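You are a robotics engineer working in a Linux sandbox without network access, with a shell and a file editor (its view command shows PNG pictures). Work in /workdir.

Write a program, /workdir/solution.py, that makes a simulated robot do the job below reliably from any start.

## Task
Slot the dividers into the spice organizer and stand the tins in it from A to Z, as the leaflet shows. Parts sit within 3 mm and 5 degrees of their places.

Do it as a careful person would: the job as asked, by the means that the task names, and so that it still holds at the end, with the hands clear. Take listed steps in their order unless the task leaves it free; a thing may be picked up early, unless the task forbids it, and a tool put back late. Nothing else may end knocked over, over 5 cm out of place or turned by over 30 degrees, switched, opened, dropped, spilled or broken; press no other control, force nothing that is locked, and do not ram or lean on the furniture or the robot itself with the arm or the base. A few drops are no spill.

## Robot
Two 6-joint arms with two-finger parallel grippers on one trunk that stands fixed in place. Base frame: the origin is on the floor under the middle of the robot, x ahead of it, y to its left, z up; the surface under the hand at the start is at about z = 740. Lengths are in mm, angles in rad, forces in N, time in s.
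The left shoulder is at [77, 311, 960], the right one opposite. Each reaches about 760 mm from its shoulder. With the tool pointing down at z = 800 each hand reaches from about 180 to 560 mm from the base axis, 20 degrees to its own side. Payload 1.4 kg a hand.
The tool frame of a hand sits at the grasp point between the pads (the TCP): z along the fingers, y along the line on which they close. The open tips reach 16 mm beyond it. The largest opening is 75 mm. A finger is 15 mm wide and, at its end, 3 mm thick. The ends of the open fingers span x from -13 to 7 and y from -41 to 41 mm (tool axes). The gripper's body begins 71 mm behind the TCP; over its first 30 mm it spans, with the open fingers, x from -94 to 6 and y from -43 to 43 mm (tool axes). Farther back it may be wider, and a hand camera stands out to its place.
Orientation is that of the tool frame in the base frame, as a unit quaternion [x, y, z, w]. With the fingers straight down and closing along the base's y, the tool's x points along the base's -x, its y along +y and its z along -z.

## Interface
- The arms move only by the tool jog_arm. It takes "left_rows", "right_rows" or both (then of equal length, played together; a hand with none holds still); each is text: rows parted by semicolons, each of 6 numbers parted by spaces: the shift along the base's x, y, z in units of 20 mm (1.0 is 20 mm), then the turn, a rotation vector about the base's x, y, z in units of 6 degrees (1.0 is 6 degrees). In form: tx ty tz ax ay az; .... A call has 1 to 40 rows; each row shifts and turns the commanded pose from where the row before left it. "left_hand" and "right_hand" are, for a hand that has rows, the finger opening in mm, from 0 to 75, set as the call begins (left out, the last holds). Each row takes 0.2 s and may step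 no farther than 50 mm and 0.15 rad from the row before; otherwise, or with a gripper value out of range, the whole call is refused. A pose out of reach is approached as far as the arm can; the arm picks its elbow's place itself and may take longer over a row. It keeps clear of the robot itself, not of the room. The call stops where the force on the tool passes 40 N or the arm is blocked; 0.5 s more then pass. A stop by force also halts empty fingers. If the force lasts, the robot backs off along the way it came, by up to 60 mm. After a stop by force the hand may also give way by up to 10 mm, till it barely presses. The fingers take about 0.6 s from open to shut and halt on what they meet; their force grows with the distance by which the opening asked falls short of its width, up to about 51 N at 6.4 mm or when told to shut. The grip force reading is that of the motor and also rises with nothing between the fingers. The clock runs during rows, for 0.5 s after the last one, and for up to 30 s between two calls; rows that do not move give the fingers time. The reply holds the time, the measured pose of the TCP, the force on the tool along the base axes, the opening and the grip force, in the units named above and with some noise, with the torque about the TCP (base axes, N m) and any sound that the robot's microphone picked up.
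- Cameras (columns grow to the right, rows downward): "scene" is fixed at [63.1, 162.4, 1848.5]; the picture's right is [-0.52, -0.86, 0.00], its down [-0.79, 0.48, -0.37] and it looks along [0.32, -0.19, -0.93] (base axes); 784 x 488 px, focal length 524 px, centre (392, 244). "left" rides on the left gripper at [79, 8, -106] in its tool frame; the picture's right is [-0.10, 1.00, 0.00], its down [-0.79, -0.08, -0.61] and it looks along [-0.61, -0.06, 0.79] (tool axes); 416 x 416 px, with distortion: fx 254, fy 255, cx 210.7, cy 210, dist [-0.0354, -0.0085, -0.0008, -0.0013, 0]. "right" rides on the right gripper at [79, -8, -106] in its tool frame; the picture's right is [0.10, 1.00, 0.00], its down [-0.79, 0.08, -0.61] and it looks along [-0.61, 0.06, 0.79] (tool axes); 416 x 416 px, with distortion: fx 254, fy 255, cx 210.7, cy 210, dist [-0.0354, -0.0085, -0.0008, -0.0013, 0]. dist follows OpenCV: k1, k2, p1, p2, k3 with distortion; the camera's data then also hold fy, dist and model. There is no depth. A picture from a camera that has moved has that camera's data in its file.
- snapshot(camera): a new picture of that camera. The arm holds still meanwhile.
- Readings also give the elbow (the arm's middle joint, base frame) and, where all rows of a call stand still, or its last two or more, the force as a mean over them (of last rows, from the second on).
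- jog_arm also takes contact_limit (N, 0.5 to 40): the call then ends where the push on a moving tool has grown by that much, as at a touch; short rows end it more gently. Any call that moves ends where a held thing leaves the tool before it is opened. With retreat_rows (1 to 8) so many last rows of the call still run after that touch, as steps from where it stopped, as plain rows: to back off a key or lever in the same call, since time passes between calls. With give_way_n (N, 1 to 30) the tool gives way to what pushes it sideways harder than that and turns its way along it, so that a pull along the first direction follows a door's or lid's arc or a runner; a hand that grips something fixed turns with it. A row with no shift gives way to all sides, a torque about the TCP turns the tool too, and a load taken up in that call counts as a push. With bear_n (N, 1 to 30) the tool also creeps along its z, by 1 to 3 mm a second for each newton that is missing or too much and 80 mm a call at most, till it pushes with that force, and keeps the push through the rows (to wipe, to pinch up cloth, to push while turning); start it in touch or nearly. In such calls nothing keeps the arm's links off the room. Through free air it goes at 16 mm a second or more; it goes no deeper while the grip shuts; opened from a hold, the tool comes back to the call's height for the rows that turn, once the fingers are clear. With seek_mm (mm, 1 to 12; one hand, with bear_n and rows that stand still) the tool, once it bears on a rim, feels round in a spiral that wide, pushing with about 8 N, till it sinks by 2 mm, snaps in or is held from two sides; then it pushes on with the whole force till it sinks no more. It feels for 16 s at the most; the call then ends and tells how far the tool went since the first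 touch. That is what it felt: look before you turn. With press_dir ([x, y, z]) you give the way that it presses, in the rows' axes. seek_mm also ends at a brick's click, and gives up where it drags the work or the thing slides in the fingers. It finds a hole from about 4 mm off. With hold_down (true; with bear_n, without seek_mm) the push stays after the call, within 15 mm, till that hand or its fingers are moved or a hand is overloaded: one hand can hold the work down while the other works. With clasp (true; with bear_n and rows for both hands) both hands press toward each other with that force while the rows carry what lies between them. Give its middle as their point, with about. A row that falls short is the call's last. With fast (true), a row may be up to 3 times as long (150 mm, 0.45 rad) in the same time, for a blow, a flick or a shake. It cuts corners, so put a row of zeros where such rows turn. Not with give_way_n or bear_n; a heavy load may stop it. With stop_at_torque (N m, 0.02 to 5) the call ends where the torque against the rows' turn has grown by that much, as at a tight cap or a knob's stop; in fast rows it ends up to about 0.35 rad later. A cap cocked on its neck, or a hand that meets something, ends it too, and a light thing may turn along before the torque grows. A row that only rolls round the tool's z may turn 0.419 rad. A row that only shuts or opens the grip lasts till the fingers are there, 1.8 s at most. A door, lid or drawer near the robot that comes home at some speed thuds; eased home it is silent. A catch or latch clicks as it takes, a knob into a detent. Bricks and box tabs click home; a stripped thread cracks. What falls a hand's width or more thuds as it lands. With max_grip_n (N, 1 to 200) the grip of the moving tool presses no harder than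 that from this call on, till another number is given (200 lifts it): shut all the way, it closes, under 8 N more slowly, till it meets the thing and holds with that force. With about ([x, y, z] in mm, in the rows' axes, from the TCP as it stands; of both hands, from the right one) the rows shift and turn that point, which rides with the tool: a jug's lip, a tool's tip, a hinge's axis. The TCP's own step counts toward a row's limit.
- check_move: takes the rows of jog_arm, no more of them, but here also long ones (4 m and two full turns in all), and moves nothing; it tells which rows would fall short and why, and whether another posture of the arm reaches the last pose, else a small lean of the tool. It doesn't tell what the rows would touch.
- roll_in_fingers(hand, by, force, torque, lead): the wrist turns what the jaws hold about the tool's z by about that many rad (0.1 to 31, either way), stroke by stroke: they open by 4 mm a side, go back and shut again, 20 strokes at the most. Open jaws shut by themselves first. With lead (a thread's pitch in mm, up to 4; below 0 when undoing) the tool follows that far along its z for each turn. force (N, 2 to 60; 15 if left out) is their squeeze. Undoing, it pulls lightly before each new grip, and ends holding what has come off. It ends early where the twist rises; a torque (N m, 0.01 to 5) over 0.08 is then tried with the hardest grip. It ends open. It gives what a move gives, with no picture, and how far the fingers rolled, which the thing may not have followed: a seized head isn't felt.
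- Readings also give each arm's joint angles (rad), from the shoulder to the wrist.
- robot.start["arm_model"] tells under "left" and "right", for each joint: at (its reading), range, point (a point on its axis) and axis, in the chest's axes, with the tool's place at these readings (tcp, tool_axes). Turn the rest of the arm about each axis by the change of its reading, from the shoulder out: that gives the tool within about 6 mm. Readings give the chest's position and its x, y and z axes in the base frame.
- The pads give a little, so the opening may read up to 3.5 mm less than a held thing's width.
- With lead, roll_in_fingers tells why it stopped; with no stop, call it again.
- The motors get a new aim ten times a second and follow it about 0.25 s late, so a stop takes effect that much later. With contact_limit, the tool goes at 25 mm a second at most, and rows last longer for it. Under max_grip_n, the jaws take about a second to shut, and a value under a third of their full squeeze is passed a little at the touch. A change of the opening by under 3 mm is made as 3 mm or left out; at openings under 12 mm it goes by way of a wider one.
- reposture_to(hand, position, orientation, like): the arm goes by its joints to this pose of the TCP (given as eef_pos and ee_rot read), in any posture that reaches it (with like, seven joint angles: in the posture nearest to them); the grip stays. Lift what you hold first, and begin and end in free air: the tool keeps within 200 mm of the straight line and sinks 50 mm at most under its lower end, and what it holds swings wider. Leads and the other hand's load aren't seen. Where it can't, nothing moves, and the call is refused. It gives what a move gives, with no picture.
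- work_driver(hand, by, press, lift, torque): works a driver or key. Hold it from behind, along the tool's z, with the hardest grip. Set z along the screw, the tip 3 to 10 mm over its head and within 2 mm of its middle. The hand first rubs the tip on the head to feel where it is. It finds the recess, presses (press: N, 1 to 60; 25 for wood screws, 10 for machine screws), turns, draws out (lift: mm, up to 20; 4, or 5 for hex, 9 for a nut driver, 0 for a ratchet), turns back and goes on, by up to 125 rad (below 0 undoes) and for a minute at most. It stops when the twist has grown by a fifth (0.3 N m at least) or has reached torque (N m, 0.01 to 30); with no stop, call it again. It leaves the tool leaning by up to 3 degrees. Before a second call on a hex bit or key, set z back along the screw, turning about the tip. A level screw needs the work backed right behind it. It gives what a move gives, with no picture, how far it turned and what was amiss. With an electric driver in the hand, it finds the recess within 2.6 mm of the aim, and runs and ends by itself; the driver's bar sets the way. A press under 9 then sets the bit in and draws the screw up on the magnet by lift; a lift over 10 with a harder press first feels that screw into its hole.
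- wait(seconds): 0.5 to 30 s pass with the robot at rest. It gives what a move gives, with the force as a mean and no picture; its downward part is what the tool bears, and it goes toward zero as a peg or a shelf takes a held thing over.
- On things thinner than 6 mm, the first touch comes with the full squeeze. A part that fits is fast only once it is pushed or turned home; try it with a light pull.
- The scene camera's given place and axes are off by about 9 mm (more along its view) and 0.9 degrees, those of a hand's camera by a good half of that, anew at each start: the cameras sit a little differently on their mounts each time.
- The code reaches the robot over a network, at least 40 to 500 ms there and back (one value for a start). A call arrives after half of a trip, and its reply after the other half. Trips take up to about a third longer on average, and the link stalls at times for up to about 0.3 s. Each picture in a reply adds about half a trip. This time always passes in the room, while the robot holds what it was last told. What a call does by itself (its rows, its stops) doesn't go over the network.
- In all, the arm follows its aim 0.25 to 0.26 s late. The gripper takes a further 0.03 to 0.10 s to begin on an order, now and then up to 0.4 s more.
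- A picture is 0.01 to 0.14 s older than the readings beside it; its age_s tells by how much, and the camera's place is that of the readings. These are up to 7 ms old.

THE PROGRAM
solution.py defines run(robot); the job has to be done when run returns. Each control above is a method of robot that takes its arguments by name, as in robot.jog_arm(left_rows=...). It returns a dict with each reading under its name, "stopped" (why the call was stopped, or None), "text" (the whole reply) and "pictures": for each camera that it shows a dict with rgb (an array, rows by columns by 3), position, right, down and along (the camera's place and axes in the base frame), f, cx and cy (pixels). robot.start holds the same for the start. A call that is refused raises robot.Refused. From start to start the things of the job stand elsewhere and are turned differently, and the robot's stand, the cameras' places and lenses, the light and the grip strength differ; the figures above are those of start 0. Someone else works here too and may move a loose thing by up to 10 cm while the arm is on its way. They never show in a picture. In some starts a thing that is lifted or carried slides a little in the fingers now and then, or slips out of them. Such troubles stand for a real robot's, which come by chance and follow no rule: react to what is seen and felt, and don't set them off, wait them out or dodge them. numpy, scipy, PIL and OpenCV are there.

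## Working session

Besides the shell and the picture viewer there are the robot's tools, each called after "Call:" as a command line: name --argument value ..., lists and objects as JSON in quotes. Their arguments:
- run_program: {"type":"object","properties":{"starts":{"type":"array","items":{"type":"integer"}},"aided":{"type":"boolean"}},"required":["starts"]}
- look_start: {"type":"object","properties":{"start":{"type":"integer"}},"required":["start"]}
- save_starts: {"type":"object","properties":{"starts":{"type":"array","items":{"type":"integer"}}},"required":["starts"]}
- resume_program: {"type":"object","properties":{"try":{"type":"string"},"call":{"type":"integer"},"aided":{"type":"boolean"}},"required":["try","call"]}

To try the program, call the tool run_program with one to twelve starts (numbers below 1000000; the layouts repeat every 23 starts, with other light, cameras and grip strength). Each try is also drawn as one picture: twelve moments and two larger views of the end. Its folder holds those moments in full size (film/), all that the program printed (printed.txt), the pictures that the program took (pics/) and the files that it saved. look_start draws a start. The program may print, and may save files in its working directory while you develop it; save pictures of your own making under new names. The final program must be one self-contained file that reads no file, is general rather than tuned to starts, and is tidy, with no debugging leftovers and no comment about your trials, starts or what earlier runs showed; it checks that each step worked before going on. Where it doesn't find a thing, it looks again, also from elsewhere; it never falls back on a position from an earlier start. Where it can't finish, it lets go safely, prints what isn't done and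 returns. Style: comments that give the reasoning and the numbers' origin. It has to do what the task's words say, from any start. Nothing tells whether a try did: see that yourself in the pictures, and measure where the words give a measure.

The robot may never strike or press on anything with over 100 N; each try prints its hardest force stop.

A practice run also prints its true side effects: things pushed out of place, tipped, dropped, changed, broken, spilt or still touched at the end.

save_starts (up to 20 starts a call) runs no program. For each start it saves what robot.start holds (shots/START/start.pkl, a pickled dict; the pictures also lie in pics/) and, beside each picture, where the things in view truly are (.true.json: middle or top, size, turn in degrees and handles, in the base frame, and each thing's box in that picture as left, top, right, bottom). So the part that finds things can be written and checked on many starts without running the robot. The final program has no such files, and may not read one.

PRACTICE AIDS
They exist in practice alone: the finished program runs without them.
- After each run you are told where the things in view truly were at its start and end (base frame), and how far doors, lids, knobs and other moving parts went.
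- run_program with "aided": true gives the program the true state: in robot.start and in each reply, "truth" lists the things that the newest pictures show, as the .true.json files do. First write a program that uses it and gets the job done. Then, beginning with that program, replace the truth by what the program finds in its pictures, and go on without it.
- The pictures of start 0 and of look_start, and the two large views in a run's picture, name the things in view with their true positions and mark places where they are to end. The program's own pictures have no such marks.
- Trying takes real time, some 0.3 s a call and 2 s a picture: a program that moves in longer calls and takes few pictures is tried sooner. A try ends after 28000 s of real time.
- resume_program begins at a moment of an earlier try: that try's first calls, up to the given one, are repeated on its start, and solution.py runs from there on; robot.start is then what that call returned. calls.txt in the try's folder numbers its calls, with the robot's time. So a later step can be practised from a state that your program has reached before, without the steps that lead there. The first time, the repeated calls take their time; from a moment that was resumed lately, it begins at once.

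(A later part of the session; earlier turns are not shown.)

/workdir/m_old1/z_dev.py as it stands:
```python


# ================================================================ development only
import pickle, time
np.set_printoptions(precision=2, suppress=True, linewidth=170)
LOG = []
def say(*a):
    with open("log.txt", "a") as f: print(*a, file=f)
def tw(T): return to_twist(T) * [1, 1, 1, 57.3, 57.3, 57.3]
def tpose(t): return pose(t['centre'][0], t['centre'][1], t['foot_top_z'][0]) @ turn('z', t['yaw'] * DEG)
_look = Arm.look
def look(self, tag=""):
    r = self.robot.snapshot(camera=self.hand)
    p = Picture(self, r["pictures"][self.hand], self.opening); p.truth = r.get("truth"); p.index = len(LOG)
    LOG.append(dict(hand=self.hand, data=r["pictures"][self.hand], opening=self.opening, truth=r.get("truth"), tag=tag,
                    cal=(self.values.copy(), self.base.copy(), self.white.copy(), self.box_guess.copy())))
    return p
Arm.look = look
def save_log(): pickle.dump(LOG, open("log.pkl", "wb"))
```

```bash
cd /workdir; cat m/h_survey.py m/i_take.py
```

```text
# ---------------------------------------------------------------- looking over the table

# Tool poses (radius, heading inward, height, lean) that are safe before anything is known, and whose
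# pictures together show an arm's half of the table.
SWEEP = ((190, -30, 1000, 0), (190, 30, 1000, 0), (330, 28, 1020, 10), (430, 22, 1020, 25),
         (430, -2, 1020, 25), (430, -26, 1020, 25), (330, -22, 1020, 10), (270, -52, 1000, 0))
# Views of the organizer (distance, aside, lean) that bend every joint differently.
CLOSE_VIEWS = ((260, 50, 0), (230, 70, 25), (240, 0, 30), (240, -60, 20), (240, -50, 0))


def calibrate(arm):
    """Sweep over the table, then look closely at the organizer. Returns the pictures."""
    arm.forget()
    arm.other.park()
    pictures = []
    for view in SWEEP:
        arm.travel(arm.polar(*view), opening=75)
        pictures.append(arm.look())
    arm.learn_white(pictures)
    arm.learn_fingers(pictures)
    scores, guesses = zip(*[guess_box(picture.develop()) for picture in pictures])
    distant = [picture for picture, score in zip(pictures, scores) if score > 250]      # a whole organizer scores 800
    if not distant:
        raise Trouble(f"the {arm.hand} hand does not see the organizer")
    arm.box_guess = guesses[np.argmax(scores)]
    close = [arm.view(arm.box[:3, 3] + [0, 0, 40], *view) for view in CLOSE_VIEWS]
    close = [picture for picture in close if picture is not None]
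    if len(close) < 4 or np.sort(arm.learn_box(close, distant))[1] < 0.3:
        raise Trouble(f"the {arm.hand} hand's pictures of the organizer do not agree")
    say('CAL', arm.hand, np.round([f.share for f in arm.box_fits.values()], 2), arm.values[:6] / DEG, round(arm.values[16], 1))
    return pictures + close


def line_up(left, right):
    """Shift each arm's world so that both have the organizer at one place, and return that place."""
    shift, angle = (right.box - left.box)[:3, 3], wrapped(heading_of(right.box) - heading_of(left.box), np.pi)
    say('LINEUP', shift, angle / DEG)
    if np.linalg.norm(shift) > 40 or abs(angle) > 6 * DEG:       # more than the joints' offsets can explain
        raise Trouble("the organizer was moved between the two arms' looks")
    box = pose(*shift / 2) @ left.box @ turn("z", angle / 2)
    for arm in (left, right):
        arm.base = box @ turn("z", np.pi * np.round((heading_of(arm.box) - heading_of(box)) / np.pi)) @ inverse(arm.box)
    return box


def assign(parts, places, votes):
    """Give the places that were found to the parts that match them best. Votes has a row for each place.

    A part most likely stands where it stood; it takes good evidence to move one that nobody misses.
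    """
    trust = [3 if part.pose is not None and apart(part.pose, place) < 16 else 1 if part.lost else 0.4
             for place in places for part in parts]
    scores = np.reshape(np.ravel(votes) * trust, (len(places), len(parts)))
    for at, which in zip(*linear_sum_assignment(-scores)):
        if scores[at, which] > 0.1:
            if parts[which].lost or apart(parts[which].pose, places[at]) > 8: say('  SEEN', parts[which].name, places[at][:3, 3], 'vote', round(np.reshape(votes, scores.shape)[at, which], 2), 'other', np.delete(np.reshape(votes, scores.shape)[at], which).max(initial=0).round(2), '' if parts[which].pose is None else round(apart(parts[which].pose, places[at])))
            parts[which].pose, parts[which].lost = places[at], False


def notice_tins(bench, pictures):
    """Bring the places of the loose tins that these pictures show up to date."""
    tins = [part for part in bench.parts if part.shape is TIN_SHAPE]
    loose = [k for k, tin in enumerate(tins) if tin.home is None and (tin.lost or not lies(tin.pose))]
    sightings = [seen for seen in merged(pictures, [sight_tins(picture, bench.leaflet) for picture in pictures])
                 if all(tin.home is None or apart(tin.pose, seen.pose) > 25 for tin in tins)]
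    assign([tins[k] for k in loose], [seen.pose for seen in sightings], [seen.votes[loose] for seen in sightings])


def notice_dividers(bench, pictures):
    """The same for the loose dividers; the long one first, since a piece of it looks like a short one."""
    grid, wood = red_wood_map(pictures)
    wood[within(bench.box, BOX_HALF + 8, grid)] = 0
    for shape in (LONG_SHAPE, SHORT_SHAPE):
        loose = [part for part in bench.parts if part.shape is shape and part.home is None]
        found = find_dividers(pictures, grid, wood, shape, len(loose))
        assign(loose, [place for place, _ in found], [[vote] * len(loose) for _, vote in found])
        for part in loose:
            if not part.lost:
                wood[within(part.pose, shape.half + 10, grid)] = 0


def nearest_arm(arms, point):
    return min(arms, key=lambda arm: np.linalg.norm(point - shoulder(arm.hand)))


def look_around(arms, point, asides=(55, 0, -55), distance=290):
    """Pictures of a place from several sides."""
    pictures = [nearest_arm(arms, point).view(point, distance, aside, 10) for aside in asides]
    return [picture for picture in pictures if picture is not None]


def survey(arms, bench):
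    """Calibrate both arms and find all things."""
    bench.box = None
    pictures = [picture for arm in arms for picture in calibrate(arm)]
    box = line_up(*arms)
    pictures = [picture.develop() for picture in pictures]
    bench.move_box(plate_side(pictures, box))
    bench.leaflet, bench.bare = find_leaflet(pictures), plain_table(pictures)
    notice_tins(bench, pictures)
    notice_dividers(bench, pictures)
    # The short dividers stand close behind each other and hide one another from most sides.
    shorts = [part for part in bench.parts if part.shape is SHORT_SHAPE and not part.lost]
    if 0 < len(shorts) < len(GROOVES):
        middle = np.median([part.pose[:3, 3] for part in shorts], 0) + [0, 0, DIVIDER_HEIGHT / 2]
        notice_dividers(bench, pictures + look_around(arms, middle))


def notice_fallen(arms, bench, part, pictures, refuted):
    """Look for a part that may lie in any way, and check the likeliest places from close by.

    From there the part itself scores 0.35 or more, and other things less than 0.25.
    """
    for place, score in fallen_poses(pictures, bench, part)[:2]:
        middle = middle_of(part.shape, place)
        if score > 0.2 and all(np.linalg.norm(middle - other) > 40 for other in refuted):
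            close = look_around(arms, middle, distance=170 + 0.7 * part.shape.half[0])
            for place, near in fallen_poses(close, bench, part)[:1] if close else ():
                say('  FALLEN', middle, round(score, 2), middle_of(part.shape, place), round(near, 2), 'tilt', round(np.arccos(abs(place[2, 2])) / DEG), getattr(close[0], 'index', ''))
                if near > 0.3:
                    part.pose, part.lost = levelled(right_way_up(close, part.shape, place)), False
                    return
            refuted.append(middle)


def search(arms, bench, part):
    """Look for a part where it was last seen, then all over the table."""
    last = (bench.box if part.pose is None else part.pose)[:3, 3] * [1, 1, 0] + [0, 0, TABLE_Z + 30]
    points = np.array(list(product((310, 470, 630), range(-620, 480, 155), [TABLE_Z + 30])))
    pictures, refuted = [], []
    for point in [None] * (part.pose is not None) + sorted(points, key=lambda point: np.linalg.norm(point - last)):
        new = look_around(arms, last) if point is None else look_around(arms, point, asides=[0])
        pictures += new
        if new and part.shape is TIN_SHAPE:
            notice_tins(bench, new)
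        elif new:
            notice_dividers(bench, pictures)
        if new and (part.lost or len(part.tried) > 2):       # after several vain tries it may only seem to stand
            notice_fallen(arms, bench, part, new, refuted)
        if not part.lost:
            return
    raise Missing(f"the {part.name} is nowhere to be seen")


def locate_box(picture, bench, shift=3.0):
    """The organizer's pose as this picture has it, small tilts included: they make up for the arm's errors."""
    box, fit = locate(picture, bench.box, box_shape(bench), spread_of((shift, shift, 2), (0.5, 0.5, shift / 4)))
    if fit.share < 0.2 or fit.support < 30:
        raise BoxMoved("the organizer is not where it was")
    return box


def find_box_again(arms, bench):
    """Look for the organizer after somebody has moved it. It is taken not to have been turned round."""
    arm = next((arm for arm in arms if arm.part is not None), nearest_arm(arms, bench.box[:3, 3]))
    for aside in (0, 40, -40):
        picture = arm.view(bench.box[:3, 3], 400, aside, 0)
        guess = None if picture is None else guess_box(picture)[1]
        if guess is None:
            continue
        guess = guess @ turn("z", np.pi * np.round((heading_of(bench.box) - heading_of(guess)) / np.pi))
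        box, fit = locate(picture, guess, box_shape(bench), spread_of((8, 8, 2), (0.5, 0.5, 3)))
        if fit.share > 0.3:
            return bench.move_box(box)
    raise Trouble("the organizer is nowhere to be seen")


# ---------------------------------------------------------------- taking a part and letting it go

PAD = np.array([-3.0, 0.0, 6.0])         # the middle of a finger's pad in the tool frame


def grip_at(x, z, lean, roll=0):
    """The tool's pose in a part's frame that puts the pads' middle at this point, with the camera on the +x side."""
    return pose(x, 0, z) @ turn("x", roll * DEG) @ hand_pose(np.zeros(3), np.pi, lean * DEG) @ pose(*-PAD)


def crosswise(grip):
    """Whether the jaws close along the part's height: on a divider's edges or a tin's ends."""
    return abs(grip[2, 1]) > 0.7


def squared(grip, shape):
    """What becomes of a grip as the jaws centre the part and turn it square."""
    axis, pad = 2 if crosswise(grip) else 1, apply(grip, PAD)
    pad[axis] = shape.height / 2 * crosswise(grip)
    rotation = np.cross(grip[:3, 1], np.eye(3)[axis] * np.sign(grip[axis, 1]))
    return from_twist(np.r_[pad, rotation]) @ frame(grip[:3, :3], 0) @ pose(*-PAD)


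def filled(picture, place, shape):
    """The share of a divider's inside that has its colour."""
    pixels = picture.pixels_of(apply(place, shape.core))[None]
    shown = picture.shows(pixels)
    return shape.likeness(picture.sample(pixels))[shown].sum() / (shown.sum() + 1)


def sight(arm, picture, part, doubt):
    """Correct the pose of the part that is to be taken; doubt is how far off it may be."""
    round_one, shape = part.shape is TIN_SHAPE, outside_box(part.shape, arm.bench, part, part.pose)
    if lies(part.pose):
        spread = lying_spread(part.shape, part.pose, doubt)
    else:
        spread = spread_of((doubt, doubt, min(doubt, 3)), (0.4, 0.4, 0.01 if round_one else doubt / 2))
    if round_one:
        found, fit = locate_tin(picture, part.pose, spread, shape)
        say('   sight', getattr(picture, 'index', ''), round(fit.share, 2), round(fit.support), tw(inverse(part.pose) @ found))
    else:
        found, fit = locate(picture, part.pose, shape, spread, search=doubt > 2)
    if not round_one: say('   filled', filled(picture, found, part.shape))
    if fit.share < 0.22 or not (round_one or filled(picture, found, part.shape) > 0.4):
        part.lost = True
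        raise Trouble(f"the {part.name} is not where it was")
    part.pose = levelled(found)


def check_room(arm, part, picture, place, grip):
    """Make sure that no tin has been put where the hand is about to go."""
    notice_tins(arm.bench, [picture])
    if clearance(place @ grip, arm.spheres(), arm.bench.solids(but=[part]), foot=-np.inf) < -2:
        raise Trouble(f"something stands in the way of the {part.name}")


def before(place, grip, distance):
    """The tool's pose so far short of a grip: straight above it, or back along the fingers if the part is askew."""
    return place @ grip @ pose(z=-distance) if lies(place) else pose(z=distance) @ place @ grip


def approach(arm, part, grip):
    """Bring the open fingers round a part. Returns the grip as it is seen to be."""
    arm.slide(before(part.pose, grip, 35), rest=0)
    for _ in range(3):
        if arm.slide(part.pose @ grip, step=8, rest=3) == "out of reach":
            # The robot keeps the hand off its own deck; the open jaws leave room to stand a little aside.
            arm.slide(pose(x=4) @ arm.aim, pose(x=4) @ part.pose @ grip, step=8, rest=3)
        sight(arm, arm.look(), part, 2)
        seen = inverse(part.pose) @ arm.tool
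        say('  at grasp', tw(inverse(grip) @ seen))
        if np.abs(seen - grip)[:3, 3].max() < 7:         # half a pad's width
            return seen
    raise Trouble(f"the fingers do not get round the {part.name}")


def grasp(arm, part, grip, opening):
    """Close the fingers on a part that has just been sighted."""
    seen = approach(arm, part, grip)
    arm.grip(0)
    if abs(arm.opening + 1 - (part.shape.height if crosswise(grip) else 2 * part.shape.half[1])) > 3:
        say('  width', arm.opening)
        arm.grip(opening)
        part.lost = True
        raise Trouble(f"the fingers missed the {part.name}")
    arm.part, arm.held = part, inverse(squared(seen, part.shape))


def take(arm, part, place, grip, opening):
    """Grasp a part and lift it. The place is its pose, turned so that the grip fits it."""
    hover, steep = arm.raised(before(place, grip, 45 * lies(place))), lies(place) or lean_of(grip) < 32 * DEG
    # From a hand that leans far, the camera sees the lids edge-on; so it first looks from higher up.
    first = None if steep else viewpoint(arm, apply(place, (0, 0, 50)), 200, yaw_of(hover), 25 * DEG, arm.bench.solids())
    arm.travel(hover if first is None else first, opening=opening)
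    picture = arm.look()
    part.home, part.pose = None, place
    part.lost = part.shape is TIN_SHAPE and not lies(place)      # a standing tin has to be recognised once more
    check_room(arm, part, picture, place, grip)
    if part.lost or apart(part.pose, place) > 15:
        raise Trouble(f"the {part.name} is not where it was")
    part.pose = pose(*(part.pose - place)[:3, 3]) @ place
    if first is not None:
        arm.travel(arm.raised(part.pose @ grip))
        picture = arm.look()
    sight(arm, picture, part, 3 if part.shape is TIN_SHAPE else 4.5)
    if posture_cost(arm, part.pose @ grip) > posture_cost(arm, place @ grip) + 1.5:
        raise Trouble(f"the {part.name} is harder to reach than it seemed")
    grasp(arm, part, grip, opening)
    arm.slide(pose(z=14) @ arm.aim, step=3, rest=0, touching=True)
    arm.rise()


def touch_down(arm, place, deepest):
    """Lower the held part until the tool stays behind its command by more than friction explains."""
    for depth in np.arange(1, deepest + 1, 2):
        arm.slide(pose(z=-depth) @ place @ inverse(arm.held), step=2, touching=True)
        if (arm.tool - arm.aim)[2, 3] > 3:
            break
    say('  down', depth, (arm.tool - arm.aim)[:3, 3], tw(inverse(place) @ arm.tool @ arm.held))


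def let_go(arm, opening, home=None):
    """Take the push off, open, and rise out of the way."""
    if np.linalg.norm((arm.tool - arm.aim)[:3, 3]) > 0.5:
        arm.slide(arm.tool, step=3, rest=0)
    part, arm.part = arm.part, None
    part.pose, part.home = levelled(arm.tool @ arm.held) if home is None else arm.bench.box @ home, home
    arm.grip(opening)
    arm.rise()


def sliding(arm, doubt):
    """The spread of a part's pose in the fingers: it can only slide and turn between the pads."""
    pad = pose(*apply(inverse(arm.held), PAD))
    if arm.part.shape is TIN_SHAPE:
        return adjoint(pad) @ spread_of((doubt, 0.5, doubt), (0.5, doubt, 0.01))
    return adjoint(pad) @ spread_of((doubt, 0.2, doubt), (0.1, doubt * 40 / arm.part.shape.half[0], 0.05))


def gauge_tin(arm):
    """Measure how the tin sits in the fingers. Returns the picture, with the tin left out."""
    picture = arm.look().develop()
    found, fit = locate_tin(picture, picture.tool @ arm.held, sliding(arm, 3), slides=(0, 7, 14, 21))
    pad = pose(*apply(inverse(arm.held), PAD)); say('  held', getattr(picture, 'index', ''), round(fit.share, 2), round(fit.support), tw(inverse(picture.tool @ arm.held @ pad) @ found @ pad))
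    arm.held = inverse(picture.tool) @ found
    picture.cover_part(TIN_SHAPE, found)
    return picture


def set_down(arm, spot):
    """Put the held part on a bare spot, from which it can be taken with another grip or hand."""
    arm.travel(arm.raised(spot @ inverse(arm.held)))
    picture = gauge_tin(arm) if arm.part.shape is TIN_SHAPE and not crosswise(inverse(arm.held)) else arm.look()
    check_room(arm, arm.part, picture, spot, inverse(arm.held))
    arm.slide(*[pose(z=z) @ spot @ inverse(arm.held) for z in (60, 12)])
    arm.slide(pose(z=6) @ spot @ inverse(arm.held), step=3)
    touch_down(arm, pose(z=4) @ spot, 18)        # the spot may be on the table or on a tray
    let_go(arm, min(arm.opening + 17, 75))


# ---------------------------------------------------------------- standing the tins in

def stand_in(arm, home, opening):
    """Stand the held tin in its cell."""
    bench, tin = arm.bench, arm.part
    arm.travel(arm.raised(bench.box @ home @ inverse(arm.held)))
    box = locate_box(gauge_tin(arm), bench)
    bench.move_box(box)
    above = [box @ home @ pose(z=z) @ inverse(arm.held) for z in (TIN_HEIGHT + 5, SLOT_DEPTH + 8, SLOT_DEPTH - 10, 1.5)]
    arm.slide(above[0], rest=0)
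    for stop in above[1:3]:
        arm.slide(stop, step=6, touching=True)
        say('  entry', (arm.tool - stop)[:3, 3])
        if (arm.tool - stop)[2, 3] > 6:
            raise Trouble(f"the {tin.name} caught on something over its cell")
    # Pressed on the floor, the soft wrist would skid it forward; so it is let go just short of that.
    arm.settle(above[3], step=6)
    say('  down', (arm.tool - above[3])[:3, 3])
    if (arm.tool - above[3])[2, 3] > 8:
        raise Trouble(f"the {tin.name} does not get down to the floor")
    let_go(arm, opening, home)


def tin_in_box(picture, bench, tin, box):
    """The pose in the organizer's frame of a tin that stands in its cell; None if it is not there.

    One picture tells a tin's distance only roughly. Here the floor's known height makes up for that.
    """
    outside = Partly(TIN_SHAPE, box_shape(bench, but=tin).blocks, tin.home)
    guess = box @ pose(z=0.7) @ tin.home         # the rounded rims make the organizer appear this much too low
    found, fit = locate_tin(picture, guess, spread_of((2.5, 2.5, 0.3), (0.1, 0.1, 0.01)), outside)
    say('   inbox', getattr(picture, 'index', ''), round(fit.share, 2), round(fit.support))
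    return pose(*(inverse(box) @ found - tin.home)[:2, 3]) @ tin.home if fit.share > 0.2 else None


TOLERANCE = 1.5                  # of the task's 3 mm; the rest is left for the error of measuring


def centre(arm, tin, home, grip, opening):
    """Shift a tin that stands in its cell until it is seen in the middle. The home is turned so that the grip fits it."""
    bench = arm.bench
    hover = arm.raised(bench.box @ home @ grip)
    if apart(arm.tool, hover) > 10 or abs(wrapped(yaw_of(arm.tool) - yaw_of(hover))) > 0.1:
        arm.travel(hover, opening=opening)
    bias = np.eye(4)
    for tries_left in (3, 2, 1, 0):
        picture = arm.look()
        box = locate_box(picture, bench)
        seen = tin_in_box(picture, bench, tin, box)
        if seen is None:
            tin.home, tin.lost = None, True
            raise Trouble(f"the {tin.name} does not stand in its cell")
        if tin.inspected:        # several views knew better than this one
            bias, tin.inspected = pose(*(tin.home - seen)[:2, 3]), False
        tin.home = bias @ seen
        say('RESULT', tin.name, 3 - tries_left, (tin.home - home)[:2, 3])
        bench.move_box(box)
        tin.done = apart(tin.home, home) < (TOLERANCE if tries_left else 2.2)
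        if tin.done or not tries_left:
            return
        error = (tin.home - home)[:3, 3]
        around = box @ pose(*error) @ home @ grip
        arm.slide(pose(z=25) @ around, rest=0)
        arm.settle(around, tolerance=1.5)
        # As they shut, the jaws push the tin to their middle.
        seen, tool = tin_in_box(arm.look(), bench, tin, box), arm.tool
        aside = 0 if seen is None else (inverse(tool) @ box @ seen)[1, 3]
        arm.grip(0)
        goal = pose(z=1.5) @ pose(*-box[:3, :3] @ error) @ tool @ pose(y=aside)
        arm.settle(goal, step=1, tolerance=0.5)
        say('  shift', round(aside, 1), (arm.tool - goal)[:3, 3])
        arm.grip(opening)
        arm.rise()


def inspect(arms, bench, homes):
    """Measure all tins in the organizer once more, each from both arms' sides. Homes has each tin's proper place.

    A picture tells well where a tin is across the line of sight, and along it the worse the flatter it looks.
    """
    tins = [part for part in bench.parts if part.shape is TIN_SHAPE and part.home is not None]
    views = {tin: [] for tin in tins}
    for arm, x in product(arms, (-85, 85)):
        picture = arm.view(apply(bench.box, (x, 0, TIN_HEIGHT)), 230, 0, 5)
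        box = None if picture is None else locate_box(picture, bench)
        for tin in tins if picture else ():
            lid = box @ pose(*tin.home[:3, 3]) @ pose(z=TIN_HEIGHT)
            if picture.shows(picture.pixels_of(apply(lid, ring(TIN_RADIUS, 0, TinShape.ROUND)))).all():
                views[tin].append((tin_in_box(picture, bench, tin, box), apply(inverse(lid), picture.camera[:3, 3])))
    for tin, seen in views.items():
        # The height of the lid is in doubt by 0.5 mm, which moves it along the line of sight.
        found = [(place[:2, 3], np.linalg.inv(0.1 * np.eye(2) + np.outer(*[0.5 * eye[:2] / eye[2]] * 2)) / (eye @ eye))
                 for place, eye in seen if place is not None]
        if found:
            middle = np.linalg.solve(sum(weight for _, weight in found), sum(weight @ at for at, weight in found))
            say('INSPECT', tin.name, middle - homes[tin.name][:2, 3], 'was', (tin.home - homes[tin.name])[:2, 3], len(seen), np.array([at - middle for at, _ in found]).round(1).tolist())
            tin.home, tin.inspected = pose(*middle - tin.home[:2, 3]) @ tin.home, True
            tin.done = apart(tin.home, homes[tin.name]) < 1.8
        elif seen:
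            say('INSPECT', tin.name, 'gone')
            tin.home, tin.lost, tin.done = None, True, False
    bench.move_box(bench.box)
```

```bash
cd /workdir; cat m/k_main.py; cat m/z_dev.py
```

```text
# ---------------------------------------------------------------- choosing hand, grip and way

@dataclass
class Handling:
    """How one kind of part is held."""
    grips: np.ndarray            # tool poses in the part's frame
    costs: np.ndarray            # how awkward each grip is in itself
    yaws: np.ndarray             # the turns about its upright that leave it the same
    wide: float                  # the opening in the open
    narrow: float                # the opening in the organizer
    moves: list                  # the poses through which it goes on its way in, from its place


def divider_handling(shape, offsets):
    """Close to the robot's deck the hand has to roll aside; the divider then follows the pads as they shut."""
    grips = np.array([*product(offsets, [25], range(0, 46, 5), [0]), *product(offsets, [28], (0, 15), (17, -17, 28, -28))])
    offsets, _, leans, rolls = np.abs(grips.T)
    way = threadings(shape)[0]
    moves = [over_slot(way.half, stop) for stop in (*way.first(), *way.second())]
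    return Handling(np.array([grip_at(*grip) for grip in grips]), offsets / 10 + ((leans - 10) / 25) ** 2 + rolls / 4,
                    np.array([0, np.pi]), 20, 14, moves)


def tin_handling():
    """Grips as x, z, lean and cost. The pads go 13 mm below the lid, so that the tips stay above the dividers."""
    grips = [(0, 57, lean, (lean / 35) ** 2) for lean in range(0, 66, 5)]
    # At the end of the reach, only a grip high up on the lid keeps the camera off the table.
    grips += [(0, 63, 69, 5), (4, 63, 69, 7), (0, 67, 73, 8), (4, 67, 73, 10)]
    # A lying tin can be taken with the camera over its lid and stood up, or by its middle and laid down another way.
    grips += [(0, 55, lean, 3) for lean in (-45, -52)] + [(0, 35, lean, 2) for lean in (-90, -70, 90, 110, 125)]
    return Handling(np.array([grip_at(*grip[:3]) for grip in grips]), np.array(grips)[:, 3],
                    np.arange(0, 360, 7.5) * DEG, 56, 48, [])


# A short divider is best held by its middle. The long one is held between two of the short ones.
HANDLING = {SHORT_SHAPE: divider_handling(SHORT_SHAPE, (0, 15, 28)),
            LONG_SHAPE: divider_handling(LONG_SHAPE, (-22, -27, -32, 23, 28, 33)), TIN_SHAPE: tin_handling()}
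# A tin that lies with its lid towards +x, from the point under its middle.
LYING = pose(z=TIN_RADIUS) @ turn("y", np.pi / 2) @ pose(z=-TIN_HEIGHT / 2)
RELAY_COST = 6.0                 # for setting a part down on the way


def bare_spots(bench, part, half, headings, most):
    """Places between the arms on which something with these half sides could stand clear of all but the part."""
    grid, room = bench.bare
    things = np.array([other.pose[:2, 3] for other in bench.parts if other.pose is not None] + [bench.box[:2, 3]])
    along = np.linspace(-1, 1, 9)[:, None] * [half[0] - half[1], 0, 0]
    points = grid[::3, ::3][(room[::3, ::3] > 20) & (grid[::3, ::3, 0] > min(things[:, 0].min(), 300))]
    spots, solids = [], bench.solids(but=[part])
    for point in sorted(points, key=lambda point: max(np.linalg.norm(point - shoulder(hand)) for hand in SIDE)):
        if len(spots) < most and all(apart(pose(*point), spot) > 40 for spot in spots):
            for spot in pose(*point) @ turn("z", np.array(headings) * DEG):
                foot = apply(spot, along)
                cells = np.clip(np.rint((foot - grid[0, 0])[:, :2] / BARE_STEP).astype(int), 0, np.array(room.shape) - 1)
                if min(room[tuple(cells.T)].min(), *(solid.distance(foot).min() - 12 for solid in solids)) > half[1] + 10:
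                    spots.append(spot)
    return spots


def relay_spots(bench, part):
    """Poses in which the part could be put down on its way."""
    if part.shape is not TIN_SHAPE:
        return bare_spots(bench, part, part.shape.half, range(0, 180, 30), 16)
    lying = bare_spots(bench, part, (TIN_HEIGHT / 2, TIN_RADIUS + 10), range(0, 360, 60), 16 * lies(part.pose))
    return bare_spots(bench, part, part.shape.half, [0], 16) + [spot @ LYING for spot in lying]


@dataclass
class Move:
    cost: float
    arm: Arm
    grip: np.ndarray
    start: np.ndarray            # the part's pose, turned so that the grip fits it
    goal: np.ndarray             # the same where it is to stand next
    final: bool = True           # whether that is in the organizer


def plan(arms, bench, part, home):
    """The cheapest next move, if any: straight to the part's place, or first to a spot from which it gets there."""
    how, solids = HANDLING[part.shape], bench.solids(but=[part])

    def costs_at(place, moves=()):
        opening = how.narrow if within(bench.box, BOX_HALF, place[:3, 3]) else how.wide
        return [grip_costs(arm, place, how.yaws, how.grips, opening, solids, moves, part.tried) for arm in arms]

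    def cheapest(taking, placing):
        costs = [first + then + how.costs for (first, _), (then, _) in zip(taking, placing)]
        k, grip = np.unravel_index(np.argmin(costs), np.shape(costs))
        return Move(costs[k][grip], arms[k], how.grips[grip], taking[k][1][grip], placing[k][1][grip])

    taking, placing = costs_at(part.pose), costs_at(bench.box @ home, how.moves)
    for arm, (costs, _) in zip(arms, taking):
        if any(holder.part is part for holder in arms):          # then hand and grip are given
            costs[:] = np.inf
        if arm.part is part:
            costs[np.argmin([np.linalg.norm(to_twist(arm.held @ grip) * [1, 1, 1, 99, 99, 99]) for grip in how.grips])] = 0
    best = cheapest(taking, placing)
    relays = [costs_at(spot) for spot in relay_spots(bench, part)] if best.cost > RELAY_COST + 2 else []
    direct = [cheapest(there, placing).cost for there in relays]
    for there, cost in zip(relays, direct):
        twice = RELAY_COST + min(cheapest(there, further).cost + rest for further, rest in zip(relays, direct))
        move = cheapest(taking, there)
        move.cost, move.final = move.cost + RELAY_COST + min(cost, twice), False
        best = min(best, move, key=lambda option: option.cost)
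    if not np.isfinite(best.cost):
        return None
    say('PLAN', part.name, best.arm.hand, 'lean', round(np.arctan2(-best.grip[0, 2], -best.grip[2, 2]) / DEG), 'x', apply(best.grip, PAD)[0].round(), 'roll', round(np.arcsin(best.grip[1, 2]) / DEG), 'cost', round(best.cost, 1), best.final or (best.goal[:2, 3], lies(best.goal)), part.pose[:2, 3])
    return best


# ---------------------------------------------------------------- picking up what has fallen

def take_crosswise(arms, bench, part):
    """Pinch a lying divider by its edges, or take a tin that lies close along something by its ends."""
    if part.shape is TIN_SHAPE:
        offsets, leans, opening, spare = np.zeros(1), np.zeros(1), 75, 0
    else:
        # The fingertips are to touch what it lies on, so that is left out of the check for room.
        offsets = (28, 40) if part.shape is SHORT_SHAPE else (28, 82)
        offsets, leans = np.array(list(product(np.outer((1, -1), offsets).ravel(), (0, 15, 30, 45)))).T
        opening, spare = 54, 12
    grips = np.array([grip_at(x, part.shape.height / 2, lean, 90) @ pose(z=-5) for x, lean in zip(offsets, leans)])
    costs, places = zip(*[grip_costs(arm, pose(z=spare) @ part.pose, HANDLING[part.shape].yaws, grips, opening,
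                                     bench.solids(but=[part]), tried=part.tried) for arm in arms])
    costs = np.array(costs) + (leans / 30) ** 2 + np.abs(np.abs(offsets) - 40) / 20
    k, grip = np.unravel_index(costs.argmin(), costs.shape)
    if not np.isfinite(costs[k, grip]):
        raise Trouble(f"neither hand gets at the {part.name}")
    place = pose(z=-spare) @ places[k][grip]
    say('CROSSWISE', arms[k].hand, offsets[grip], leans[grip], costs[k, grip].round(1), place[:3, 3])
    part.tried.append(place @ grips[grip])
    take(arms[k], part, place, grips[grip], opening)


def hands_apart(tools, openings):
    """The gap between two hands."""
    (first, second), (near, far) = zip(*[(apply(tool, spheres[:, :3]), spheres[:, 3])
                                         for tool, spheres in zip(tools, map(hand_spheres, openings))])
    return (np.linalg.norm(first[:, None] - second, axis=-1) - near[:, None] - far).min()


def meeting(giver, opening):
    """A pose in the air for the pinched divider, and a grip with which the other hand can take it there."""
    taker, part, how = giver.other, giver.part, HANDLING[giver.part.shape]
    x, y, heading, roll = np.array(list(product((310, 380, 450), (-90, 0, 90), range(0, 360, 15), (30, 45, 60)))).T
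    places = pose(x, y, CRUISE_Z + 50) @ turn("z", heading * DEG) @ turn("x", np.sign(giver.held[2, 1]) * -roll * DEG)
    grips = np.array([turn("z", yaw) @ grip for yaw in how.yaws for grip in how.grips])
    tools = places[:, None] @ grips
    costs = (posture_cost(giver, places @ inverse(giver.held))[:, None] + np.tile(how.costs, len(how.yaws)) / 3
             + np.maximum(posture_cost(taker, tools), posture_cost(taker, tools @ pose(z=-110))) + repeating(tools, part.tried))
    costs += [5 * np.exp(-hands_apart((inverse(giver.held), grip), (giver.opening, opening)) / 15) for grip in grips]
    options = []
    for place, grip in zip(*np.unravel_index(np.argsort(costs, axis=None)[:min(300, np.isfinite(costs).sum())], costs.shape)):
        both = places[place] @ inverse(giver.held), tools[place, grip]
        read = [forward(arm.hand, arm.joints_for(tool)) for arm, tool in zip((giver, taker), both)]
        gap = min(hands_apart(both, (giver.opening, opening)), hands_apart(read, (giver.opening, opening)) - 10)
        if gap > 5 and clearance(both[0], giver.spheres(), giver.bench.solids(but=[part])) > 20:
            options.append((costs[place, grip] + 10 * np.exp(-gap / 10), place, grip, gap))
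    if not options:
        raise Trouble(f"the hands cannot meet to pass the {part.name}")
    _, place, grip, gap = min(options)
    say('MEET', x[place], y[place], heading[place], roll[place], apply(grips[grip], PAD).round(), round(lean_of(grips[grip]) / DEG), 'gap', round(gap), 'cost', round(min(options)[0], 1))
    return places[place], grips[grip]


def pass_on(giver, opening=26):
    """Hand a divider that is pinched by its edges to the other hand, which takes it by its faces."""
    taker, part, lay = giver.other, giver.part, giver.part.pose
    place, grip = meeting(giver, opening)
    part.tried.append(place @ grip)
    taker.park()
    giver.travel(place @ inverse(giver.held))
    taker.travel(before(place, grip, 110), make_way=False, opening=opening)
    try:
        part.pose = giver.tool @ giver.held
        taker.slide(before(part.pose, grip, 70))
        sight(taker, taker.look(), part, 4.5)
        grasp(taker, part, grip, opening)
    except Trouble:
        taker.slide(taker.aim @ pose(z=-60), before(place, grip, 110))
        raise
    finally:
        part.pose, part.lost = lay, False
    giver.part = None
    giver.grip(60)
    giver.slide(giver.aim @ pose(z=-110))
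    giver.park()


# ---------------------------------------------------------------- the job

def advance(arms, bench, part, home):
    """Make the next move that brings a part to its place in the organizer."""
    holder = next((arm for arm in arms if arm.part is part), None)
    if holder is not None and crosswise(inverse(holder.held)):
        return put_away(arms, bench) if part.shape is TIN_SHAPE else pass_on(holder)
    how, move = HANDLING[part.shape], plan(arms, bench, part, home)
    if move is None and holder is None and lies(part.pose):
        return take_crosswise(arms, bench, part)
    if move is None:
        raise Trouble(f"neither arm can bring the {part.name} to its place")
    home = inverse(bench.box) @ move.goal
    if part.home is None:
        if move.arm.part is None:
            inside = within(bench.box, BOX_HALF, part.pose[:3, 3])
            part.tried.append(move.start @ move.grip)
            take(move.arm, part, move.start, move.grip, how.narrow if inside else how.wide)
        part.tried.append(move.goal @ move.grip)
        if not move.final:
            return set_down(move.arm, move.goal)
        if part.shape is not TIN_SHAPE:
            return slot_in(move.arm, home, how.narrow)
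        stand_in(move.arm, home, how.narrow)
        if lean_of(move.grip) > 27 * DEG:        # then the next move finds a steeper view of it
            return
    centre(move.arm, part, home, move.grip, how.narrow)


def bring(arms, bench, part, home):
    """Bring a part to its place in the organizer. After any trouble, look again and choose anew."""
    trouble, told = None, set()
    for _ in range(12):
        try:
            for arm in arms if trouble else ():
                arm.rise()
            if isinstance(trouble, BoxMoved):
                find_box_again(arms, bench)
            trouble = None
            if part.lost:
                search(arms, bench, part)
            advance(arms, bench, part, home)
        except Trouble as new:
            trouble = new
            if str(trouble) not in told:
                told.add(str(trouble))
                print(trouble)
            say('TROUBLE', trouble)
        if part.done or isinstance(trouble, Missing):
            break
    put_away(arms, bench)


def put_away(arms, bench):
    """Stand whatever a hand still holds on a bare spot that it reaches, or else where it came from."""
    for arm in arms:
        for spot in relay_spots(bench, arm.part) + [arm.part.pose] if arm.part else ():
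            if arm.part is not None:
                (cost,), (place,) = grip_costs(arm, spot, HANDLING[arm.part.shape].yaws, inverse(arm.held)[None],
                                               arm.opening + 17, bench.solids(but=[arm.part]))
                if np.isfinite(cost):
                    with suppress(Trouble):
                        set_down(arm, place)


def steps_of(bench):
    """The name of each part with its place in the organizer's frame, in the leaflet's order."""
    grooves = [pose(x, 0, BOX_FLOOR) @ turn("z", np.pi / 2) for x in GROOVES]
    grooves.sort(key=lambda home: -(bench.box @ home)[1, 3])
    # Seen from the name plate, A to G fill the back row and M to T the front row, from left to right.
    cells = [pose(CELL * column, CELL * row, BOX_FLOOR) for row in (0.5, -0.5) for column in np.arange(-2.5, 3)]
    return list(zip([part.name for part in bench.parts], grooves + [pose(z=BOX_FLOOR)] + cells))


def open_steps(bench):
    return [(name, home) for name, home in steps_of(bench)
            if not any(part.name == name and part.done and apart(part.home, home) < 10 for part in bench.parts)]


def assemble(arms, bench):
    """Take the open steps in their order. All that follows needs the dividers, but no tin needs another."""
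    for name, home in open_steps(bench):
        alike = [part for part in bench.parts if part.name == name]
        part = min(alike, key=lambda part: (part.done, part.lost, part.lost or part.pose[0, 3]))
        checkpoint(arms, part.name)
        bring(arms, bench, part, home)
        if not part.done: say('TROUBLE GIVEN UP', part.name)
        if not part.done and part.shape is not TIN_SHAPE:
            raise Trouble(f"the {part.name} is not in")


def set_up(robot):
    bench = Bench()
    bench.parts = ([Part("short divider", SHORT_SHAPE) for _ in GROOVES] + [Part("long divider", LONG_SHAPE)]
                   + [Part(f"{spice} tin", TIN_SHAPE) for spice in SPICES])
    arms = [Arm(robot, hand, bench) for hand in SIDE]
    arms[0].other, arms[1].other = arms[1], arms[0]
    return arms, bench


def work(arms, bench):
    """Do what is open, check all tins, and put right what the check found; up to three times over."""
    checks = 0
    for _ in range(7):
        try:
            if bench.bare is None:
                survey(arms, bench)
            assemble(arms, bench)
            if checks == 3:
                return
            checkpoint(arms, 'inspect')
            inspect(arms, bench, dict(steps_of(bench)))
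            checks += 1
            if not open_steps(bench):
                return
        except Trouble as trouble:
            print(trouble)
            say('TROUBLE ROUND', trouble)
            if isinstance(trouble, BoxMoved):
                with suppress(Trouble):
                    find_box_again(arms, bench)


def run(robot):
    arms, bench = set_up(robot)
    try:
        work(arms, bench)
    except robot.Refused as refusal:
        print(refusal)
        with suppress(robot.Refused):
            put_away(arms, bench)
    for arm in arms:
        with suppress(Trouble, robot.Refused):
            arm.park()
    missing = [part.name for part in bench.parts if not part.done]
    print("Not done: " + ", ".join(missing) if missing else "All dividers and tins are in their places.")


# ================================================================ development only
import pickle, time, sys
np.set_printoptions(precision=2, suppress=True, linewidth=170)
LOG = []
def say(*a):
    with open("log.txt", "a") as f: print(*a, file=f)
def tw(T): return to_twist(T) * [1, 1, 1, 57.3, 57.3, 57.3]
def tpose(t): return pose(t['centre'][0], t['centre'][1], t['foot_top_z'][0]) @ turn('z', t['yaw'] * DEG)
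def look(self, tag=""):
    r = self.robot.snapshot(camera=self.hand); f = sys._getframe(1); tag = f.f_code.co_name + "<" + f.f_back.f_code.co_name
    p = Picture(self, r["pictures"][self.hand], self.opening)
    if self.part is not None: p.cover_part(self.part.shape, p.tool @ self.held)
    p.truth = r.get("truth"); p.index = len(LOG); b = self.bench
    LOG.append(dict(hand=self.hand, data=r["pictures"][self.hand], opening=self.opening, truth=r.get("truth"), tag=tag, held=self.held, part=self.part and b.parts.index(self.part), box=b.box, leaflet=b.leaflet,
                    parts=[(q.pose, q.lost, q.home) for q in b.parts], cal=(self.values.copy(), self.base.copy(), self.white.copy(), self.box_guess.copy())))
    return p
Arm.look = look
def save_log(): pickle.dump(LOG, open("log.pkl", "wb")); pickle.dump(CALLS, open("calls.pkl", "wb"))
_play = Arm.play
CALLS = []
def play(self, path, rest=2, opening=None, touching=False, **options):
    want = forward(self.hand, path[-1]) if len(path) and np.isfinite(path).all() else self.command
    try: out = _play(self, path, rest, opening, touching, **options)
    except Trouble as e:
        say('!! at call', self.robot.n, 'z', self.tool[:3, 3], e, '|', self.reply['stopped'], '|', [l for l in self.reply['text'].splitlines() if 'sound' in l or 'thud' in l]); raise
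    if out: say('!! stop', self.robot.n, out[:150])
    CALLS.append((self.hand, want, self.reading, self.force, self.reply[self.hand + "_moment"], touching, rest))
    lag = self.reading[:3, 3] - want[:3, 3]; ang = np.linalg.norm(to_twist(inverse(want) @ self.reading)[3:]) / DEG
    text = " | ".join(l for l in self.reply["text"].splitlines() if not l.startswith(("clock", "left_", "right_", "chest", "truth", "left joints", "right joints")))
    f = sys._getframe(1)
    while f.f_code.co_name in ("slide", "grip", "settle"): f = f.f_back
    with open("moves.txt", "a") as o: print(f"#{self.robot.n} {self.reply['clock']:.0f}", self.hand[0], f.f_code.co_name, len(path), "T" if touching else "", "lag", lag.round(1), round(ang, 1), "F", self.force, "w", self.opening, out or "", text[:300], file=o)
    return out
Arm.play = play
class Counting:
    def __init__(self, robot): self._r, self.n, self.start, self.Refused = robot, 0, robot.start, robot.Refused
    def __getattr__(self, name):
        f = getattr(self._r, name)
        def call(**kw):
            self.n += 1
            return f(**kw)
        return call
def checkpoint(arms, note=""):
    a = arms[0]; bench = a.bench
    st = dict(arms=[{k: getattr(x, k) for k in ("values", "covariance", "base", "white", "box_guess", "command", "held")} | dict(part=bench.parts.index(x.part) if x.part else None) for x in arms],
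              box=bench.box, leaflet=bench.leaflet, bare=bench.bare, parts=[(p.pose, p.lost, p.home) for p in bench.parts], done=[p.done for p in bench.parts])
    pickle.dump(st, open(f"cp{a.robot.n}.pkl", "wb")); say("CHECKPOINT", a.robot.n, note, 'pic', len(LOG), 't', round(max(x.reply['clock'] for x in arms)))
def restore(robot, file):
    st = pickle.load(open(file, "rb")); arms, bench = set_up(robot); bench.box, bench.leaflet, bench.bare = st["box"], st["leaflet"], st["bare"]
    for p, v in zip(bench.parts, st["parts"]): p.pose, p.lost, p.home = v
    for k, p in enumerate(bench.parts): p.done = st["done"][k] if "done" in st else p.home is not None
    for x, d in zip(arms, st["arms"]):
        d = dict(d); k = d.pop("part"); x.__dict__.update(d); x.part = None if k is None else bench.parts[k]
    return arms, bench
_run = run
def run(robot):
    try: main(Counting(robot))
    except Trouble as e: say('TROUBLE FINAL', e)
    finally: save_log()
def main(robot): _run(robot)
```

```bash
cd /workdir; cat m/j_divider.py; cat x17.py x18.py x16.py x8.py
```

```text
# ---------------------------------------------------------------- slotting the dividers in

@dataclass
class Threading:
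    """The stops of a divider on its way into the grooves: those for the first end, and those for the second.

    The grooves leave 0.3 mm of play, less than the arm can aim. But it gives way by 1 to 3 mm for each
    newton, so each end is pressed on the wall and wiped over its groove, at a slant so that one edge
    catches. A stop gives the first end's lower corner (x from the groove's back, y from its middle, z
    from the rim), then the divider's yaw, tilt and roll in degrees. A corner inside the wood means a push.
    """
    half: float
    start: float = -2.8          # where the first end comes down: just on the rim, or inside the wall
    bearing: float = 5.0         # how hard it then bears on the groove's back

    def __post_init__(self):
        self.wide = 1 + (self.half - SHORT_HALF) / 220       # the farther from the wrist, the more an end lags
        self.degree = 2 * self.half * DEG                    # how far one degree moves the second end

    def first(self):
        x, wide, degree = self.start, self.wide, self.degree
        tilt = 6 * wide - 1                                  # the long divider has to clear the nearest short one
        return np.array([(x, -3 * wide, 3, 4, tilt, 7),      # hover beside the groove,
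                         (x, -3 * wide, -2.5, 4, tilt, 7),   # come down
                         (x, 7 * wide, -3, 6, tilt, 7),      # and wipe across;
                         (1, 7 * wide, -4, 6, tilt, 3),      # if it is inside the wall, bear on that
                         (1, -8 * wide, -4, 5.5, tilt, 3),   # and wipe back;
                         (3, -5 * wide, -5, 2.5, tilt, 3),   # turn straight while the edge stays caught;
                         (4, 0, -5.5, 1.5, 5, 3),            # at the groove's back, the second end is over its lips
                         (self.bearing, 0, -6, 4 * wide / degree, 9 / degree, 3)])

    def second(self, lags=(0.0, 0.0)):
        """Bearing on the groove's back lifts both ends by their lags. Landing lifts the first end by 2 mm more."""
        wide, degree = self.wide, self.degree
        near, far = -7 - lags[0], -2 - wide - lags[1]
        return np.array([self.first()[-1],
                         (self.bearing, 0, near, 4 * wide / degree, (far - near) / degree, 4),
                         (self.bearing, 0, near, -8 * wide / degree, (far - near) / degree, 4),
                         (3, 0, near - 1, -2 / degree, 0, 1),
                         (1, 0, near - 3, 0, 0, 0)])


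def threadings(shape):
    """The ways to try, in turn. Landing on the rim would turn the long divider in the fingers, so that comes last."""
    starts = (-7.0, -2.8) if shape is LONG_SHAPE else (-2.8, -7.0)
    return [Threading(shape.half[0], start, bearing) for start in starts for bearing in (5.0, 7.0)]


def over_slot(half, stop):
    """A divider's pose in its slot's frame at one of those stops."""
    (x, y, z), (yaw, tilt, roll) = stop[:3], stop[3:] * DEG
    return pose(half + x, y, SLOT_DEPTH + z) @ turn("z", yaw) @ turn("y", tilt) @ turn("x", -roll) @ pose(-half)


def wipe(arm, slot, stops):
    """Lead the held divider through the stops, its ends moving by 1.5 mm a row at most."""
    half, rows = arm.part.shape.half[0], []
    for a, b in zip(stops, stops[1:]):
        way = max(np.abs(b - a).max(), np.abs(b - a)[3:5].max() * half * DEG)
        rows += list(np.linspace(a, b, int(way / 1.5) + 2)[1:])
    stopped = arm.play([arm.joints_for(slot @ over_slot(half, row) @ inverse(arm.held)) for row in rows],
                       rest=0, touching=True)
    return not stopped


def gauge(arm, doubt, slides=(0,)):
    """Measure how the divider sits in the fingers, and return the organizer's pose.

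    The hand's own camera looks along the divider and tells only where it is sideways. The other hand's
    camera looks at its face and tells the rest. Both see the organizer, which ties them together.
    """
    own, side, shape, tool = arm.look(), arm.other.look(), arm.part.shape, arm.tool
    box = locate_box(own, arm.bench)
    arm.bench.move_box(box)
    side.cover_part(shape, tool @ arm.held)
    side.cover_hand(tool, arm.opening)
    seen_tool = locate_box(side, arm.bench) @ inverse(box) @ tool
    side.develop()
    side.cover_hand(seen_tool, arm.opening, sides=[np.sign(apply(inverse(tool), side.camera[:3, 3])[1])])
    outside = Partly(shape, box_shape(arm.bench).blocks, inverse(box) @ tool @ arm.held)
    guesses = [seen_tool @ arm.held @ pose(z=-slide) for slide in slides]
    found, _ = best_of(side, guesses, outside, sliding(arm, doubt))
    say('   filled', filled(side, found, shape))
    own.covered[:] = 0
    before_fingers = Partly(shape, [((-300, -20, -20), (12, 20, 60))], pose(-apply(inverse(arm.held), PAD)[0]))
    found, _ = locate(own, tool @ inverse(seen_tool) @ found, before_fingers,
                      spread_of((0.1, 0.4, 0.1), (0.3, 0.05, 0.3)), search=False)
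    arm.held = inverse(tool) @ found
    return box


def corners_in(arm, slot):
    """Where the lower corners of both ends are: along the slot and across it from their places, and over the rim."""
    ends = np.outer([1, -1], [arm.part.shape.half[0], 0, 0])
    seen = apply(inverse(slot) @ arm.tool @ arm.held, ends) - ends - [0, 0, SLOT_DEPTH]
    say('  ends', seen.ravel().round(1), 'F', slot[:3, :3].T @ arm.force, 'held', tw(inverse(arm.held))[[0, 2]], round(np.arcsin(arm.held[2, 0]) / DEG, 1))
    return seen


def push_home(arm, slot):
    """Slide the threaded divider down to the floor, rocking it a little where it binds."""
    for depth in (18, 30, SLOT_DEPTH + 5):
        for rocking in range(3):
            level = slot @ pose(z=SLOT_DEPTH - depth)
            rocks = [pose(x, y) @ turn("x", y * DEG) for x, y in ((2, 2), (-2, 2), (-2, -2), (2, -2))] * (rocking > 0)
            arm.slide(*[level @ rock @ inverse(arm.held) for rock in (*rocks, pose())], step=3, touching=True)
            height = (inverse(slot) @ arm.tool @ arm.held)[2, 3]
            say('  depth', depth, rocking, round(height, 1), arm.force)
            if height < max(SLOT_DEPTH - depth + 4, 1.5):
                break
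        else:
            return False
    return True


def thread(arm, home, way):
    """One attempt to get both ends into their grooves and the divider down on the floor."""
    half, first = way.half, way.first()
    arm.slide(gauge(arm, 3, slides=(0, 8)) @ home @ pose(z=4) @ over_slot(half, first[0]) @ inverse(arm.held), step=5)
    slot = gauge(arm, 1) @ home
    corners_in(arm, slot)
    arm.slide(slot @ over_slot(half, first[0]) @ inverse(arm.held), step=2, rest=0, touching=True)
    if wipe(arm, slot, first):
        slot = gauge(arm, 2) @ home
        ends = corners_in(arm, slot)
        lags = np.clip(ends[:, 2] - apply(over_slot(half, first[-1]), [(half, 0, 0), (-half, 0, 0)])[:, 2] + SLOT_DEPTH, -1, 6)
        say('  lags', lags)
        if ends[0, 0] > -2 and ends[0, 2] < -1.5 and wipe(arm, slot, way.second(lags)):
            slot = gauge(arm, 2) @ home
            if corners_in(arm, slot)[:, 2].max() < -3 and push_home(arm, slot):
                if corners_in(arm, gauge(arm, 1.5) @ home)[:, 2].max() < 4 - SLOT_DEPTH:
                    return True
    arm.slide(arm.tool, pose(z=12) @ arm.tool, slot @ pose(z=SLOT_DEPTH + 18) @ inverse(arm.held), step=4)
    return False


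def post_watcher(arm, slot, margin):
    """Bring the other hand to where its camera looks at the held divider's face."""
    watcher, middle = arm.other, slot[:3, 3] + [0, 0, SLOT_DEPTH + 5]
    outward = np.arctan2(*(middle - shoulder(watcher.hand))[1::-1])
    facing = outward + wrapped(heading_of(slot) + np.pi / 2 - outward, np.pi)
    for extra in (0, 20, 40):
        tool = viewpoint(watcher, middle, 270 + 0.3 * arm.part.shape.half[0], facing, 25 * DEG, watcher.obstacles(), margin + extra)
        if tool is not None:
            say('watch', round(yaw_of(tool) / DEG), round(facing / DEG), round(np.arccos(-tool[2, 2]) / DEG), round(np.linalg.norm((tool @ arm.other.mount)[:3, 3] - middle)))
            with suppress(Trouble):
                return watcher.travel(tool, make_way=False, opening=75)
    raise Trouble("the other hand cannot get a view of the divider")


def slot_in(arm, home, opening):
    """Thread the held divider into its grooves and let it go."""
    bench = arm.bench
    arm.travel(bench.box @ home @ pose(z=SLOT_DEPTH + 18) @ inverse(arm.held))
    for attempt, way in enumerate(threadings(arm.part.shape)):
        if attempt % 2 == 0:
            post_watcher(arm, bench.box @ home, 16 + 5 * attempt)
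        ok = thread(arm, home, way)
        say('RESULT', arm.part.name, attempt, ok)
        if ok:
            arm.part.done = True
            return let_go(arm, opening, home)
    raise Trouble(f"the {arm.part.name} does not go in")
# dev only: let a carried part fall on purpose, to practise picking it up again
_travel = Arm.travel
DROP = {}
RNG = np.random.default_rng(SEED)
def travel(self, goal, make_way=True, **options):
    part = self.part
    if part is not None and part in DROP:
        lo, hi = DROP.pop(part)
        path, gap = self.route(goal)
        if gap < 14 and self.other.part is None: self.other.park(); path, gap = self.route(goal)
        at = [self.tool_at(j) for j in path]
        way = np.cumsum([0] + [apart(a, b) for a, b in zip(at, at[1:])])
        k = max(1, int(np.searchsorted(way, RNG.uniform(lo, hi) * way[-1])))
        self.play(path[:k], rest=0)
        a = RNG.uniform(0, 2 * np.pi); t = RNG.uniform(2, 14) * DEG * (.4 if part.shape is LONG_SHAPE else 1)
        T = self.aim; self.slide(pose(*T[:3, 3]) @ from_twist(np.r_[0, 0, 0, t * np.cos(a), t * np.sin(a), 0]) @ pose(*-T[:3, 3]) @ T, rest=0)
        self.part = None; place = self.tool @ self.held
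        self.grip(self.opening + 12); self.grip(0)
        part.pose, part.lost = pose(*place[:2, 3], TABLE_Z) @ turn("z", heading_of(place)), True
        say('DROPPED', part.name, place[:3, 3], round(t / DEG), 'pic', len(LOG))
        raise Trouble(f"the {part.name} was let fall")
    return _travel(self, goal, make_way, **options)
Arm.travel = travel
def search(arms, bench, part):
    if not any(part.name in l for l in open('log.txt') if l.startswith('DROPPED')): return _search(arms, bench, part)
    last = part.pose[:3, 3] * [1, 1, 0] + [0, 0, TABLE_Z + 30]
    n = len(LOG); look_around(arms, last); say('VIEWS', bench.parts.index(part), n, len(LOG))
    part.pose = None
    raise Missing('gone')
def main(robot):
    arms, bench = set_up(robot); survey(arms, bench)
    tins = abs(robot.start['truth'][0]['centre'][0] - 459) > 3 and robot.start['truth'][0]['centre'][1] > -130
    used = []
    for k, (name, home) in enumerate(steps_of(bench)):
        alike = [p for p in bench.parts if p.name == name and p not in used]
        part = min(alike, key=lambda p: (p.lost, p.lost or p.pose[0, 3])); used.append(part)
        if tins and k >= 6 and k not in (6, 7, 12): DROP[part] = (.75, 1) if k % 3 else (.1, .7)
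        if not tins and k >= 1: DROP[part] = {1: (.8, 1), 2: (.3, .6), 3: (.85, 1), 4: (0, .2), 5: (.5, 1)}[k]
        checkpoint(arms, part.name); bring(arms, bench, part, home)
        if not tins and k == 5: break
# stop once a slipped part has been dealt with
_bring=bring
class Enough(Exception): pass
def bring(arms,bench,part,home):
    _bring(arms,bench,part,home)
    if 'slipped' in open('log.txt').read(): raise Enough
def main(robot):
    try: _run(robot)
    except Enough: pass
import glob
def main(robot):
    robot.n=N0
    arms,bench=restore(robot,glob.glob(f'/workdir/runs/{RUN}*/cp{N0}.pkl')[0])
    work(arms,bench)
    for a in arms: a.park()
```

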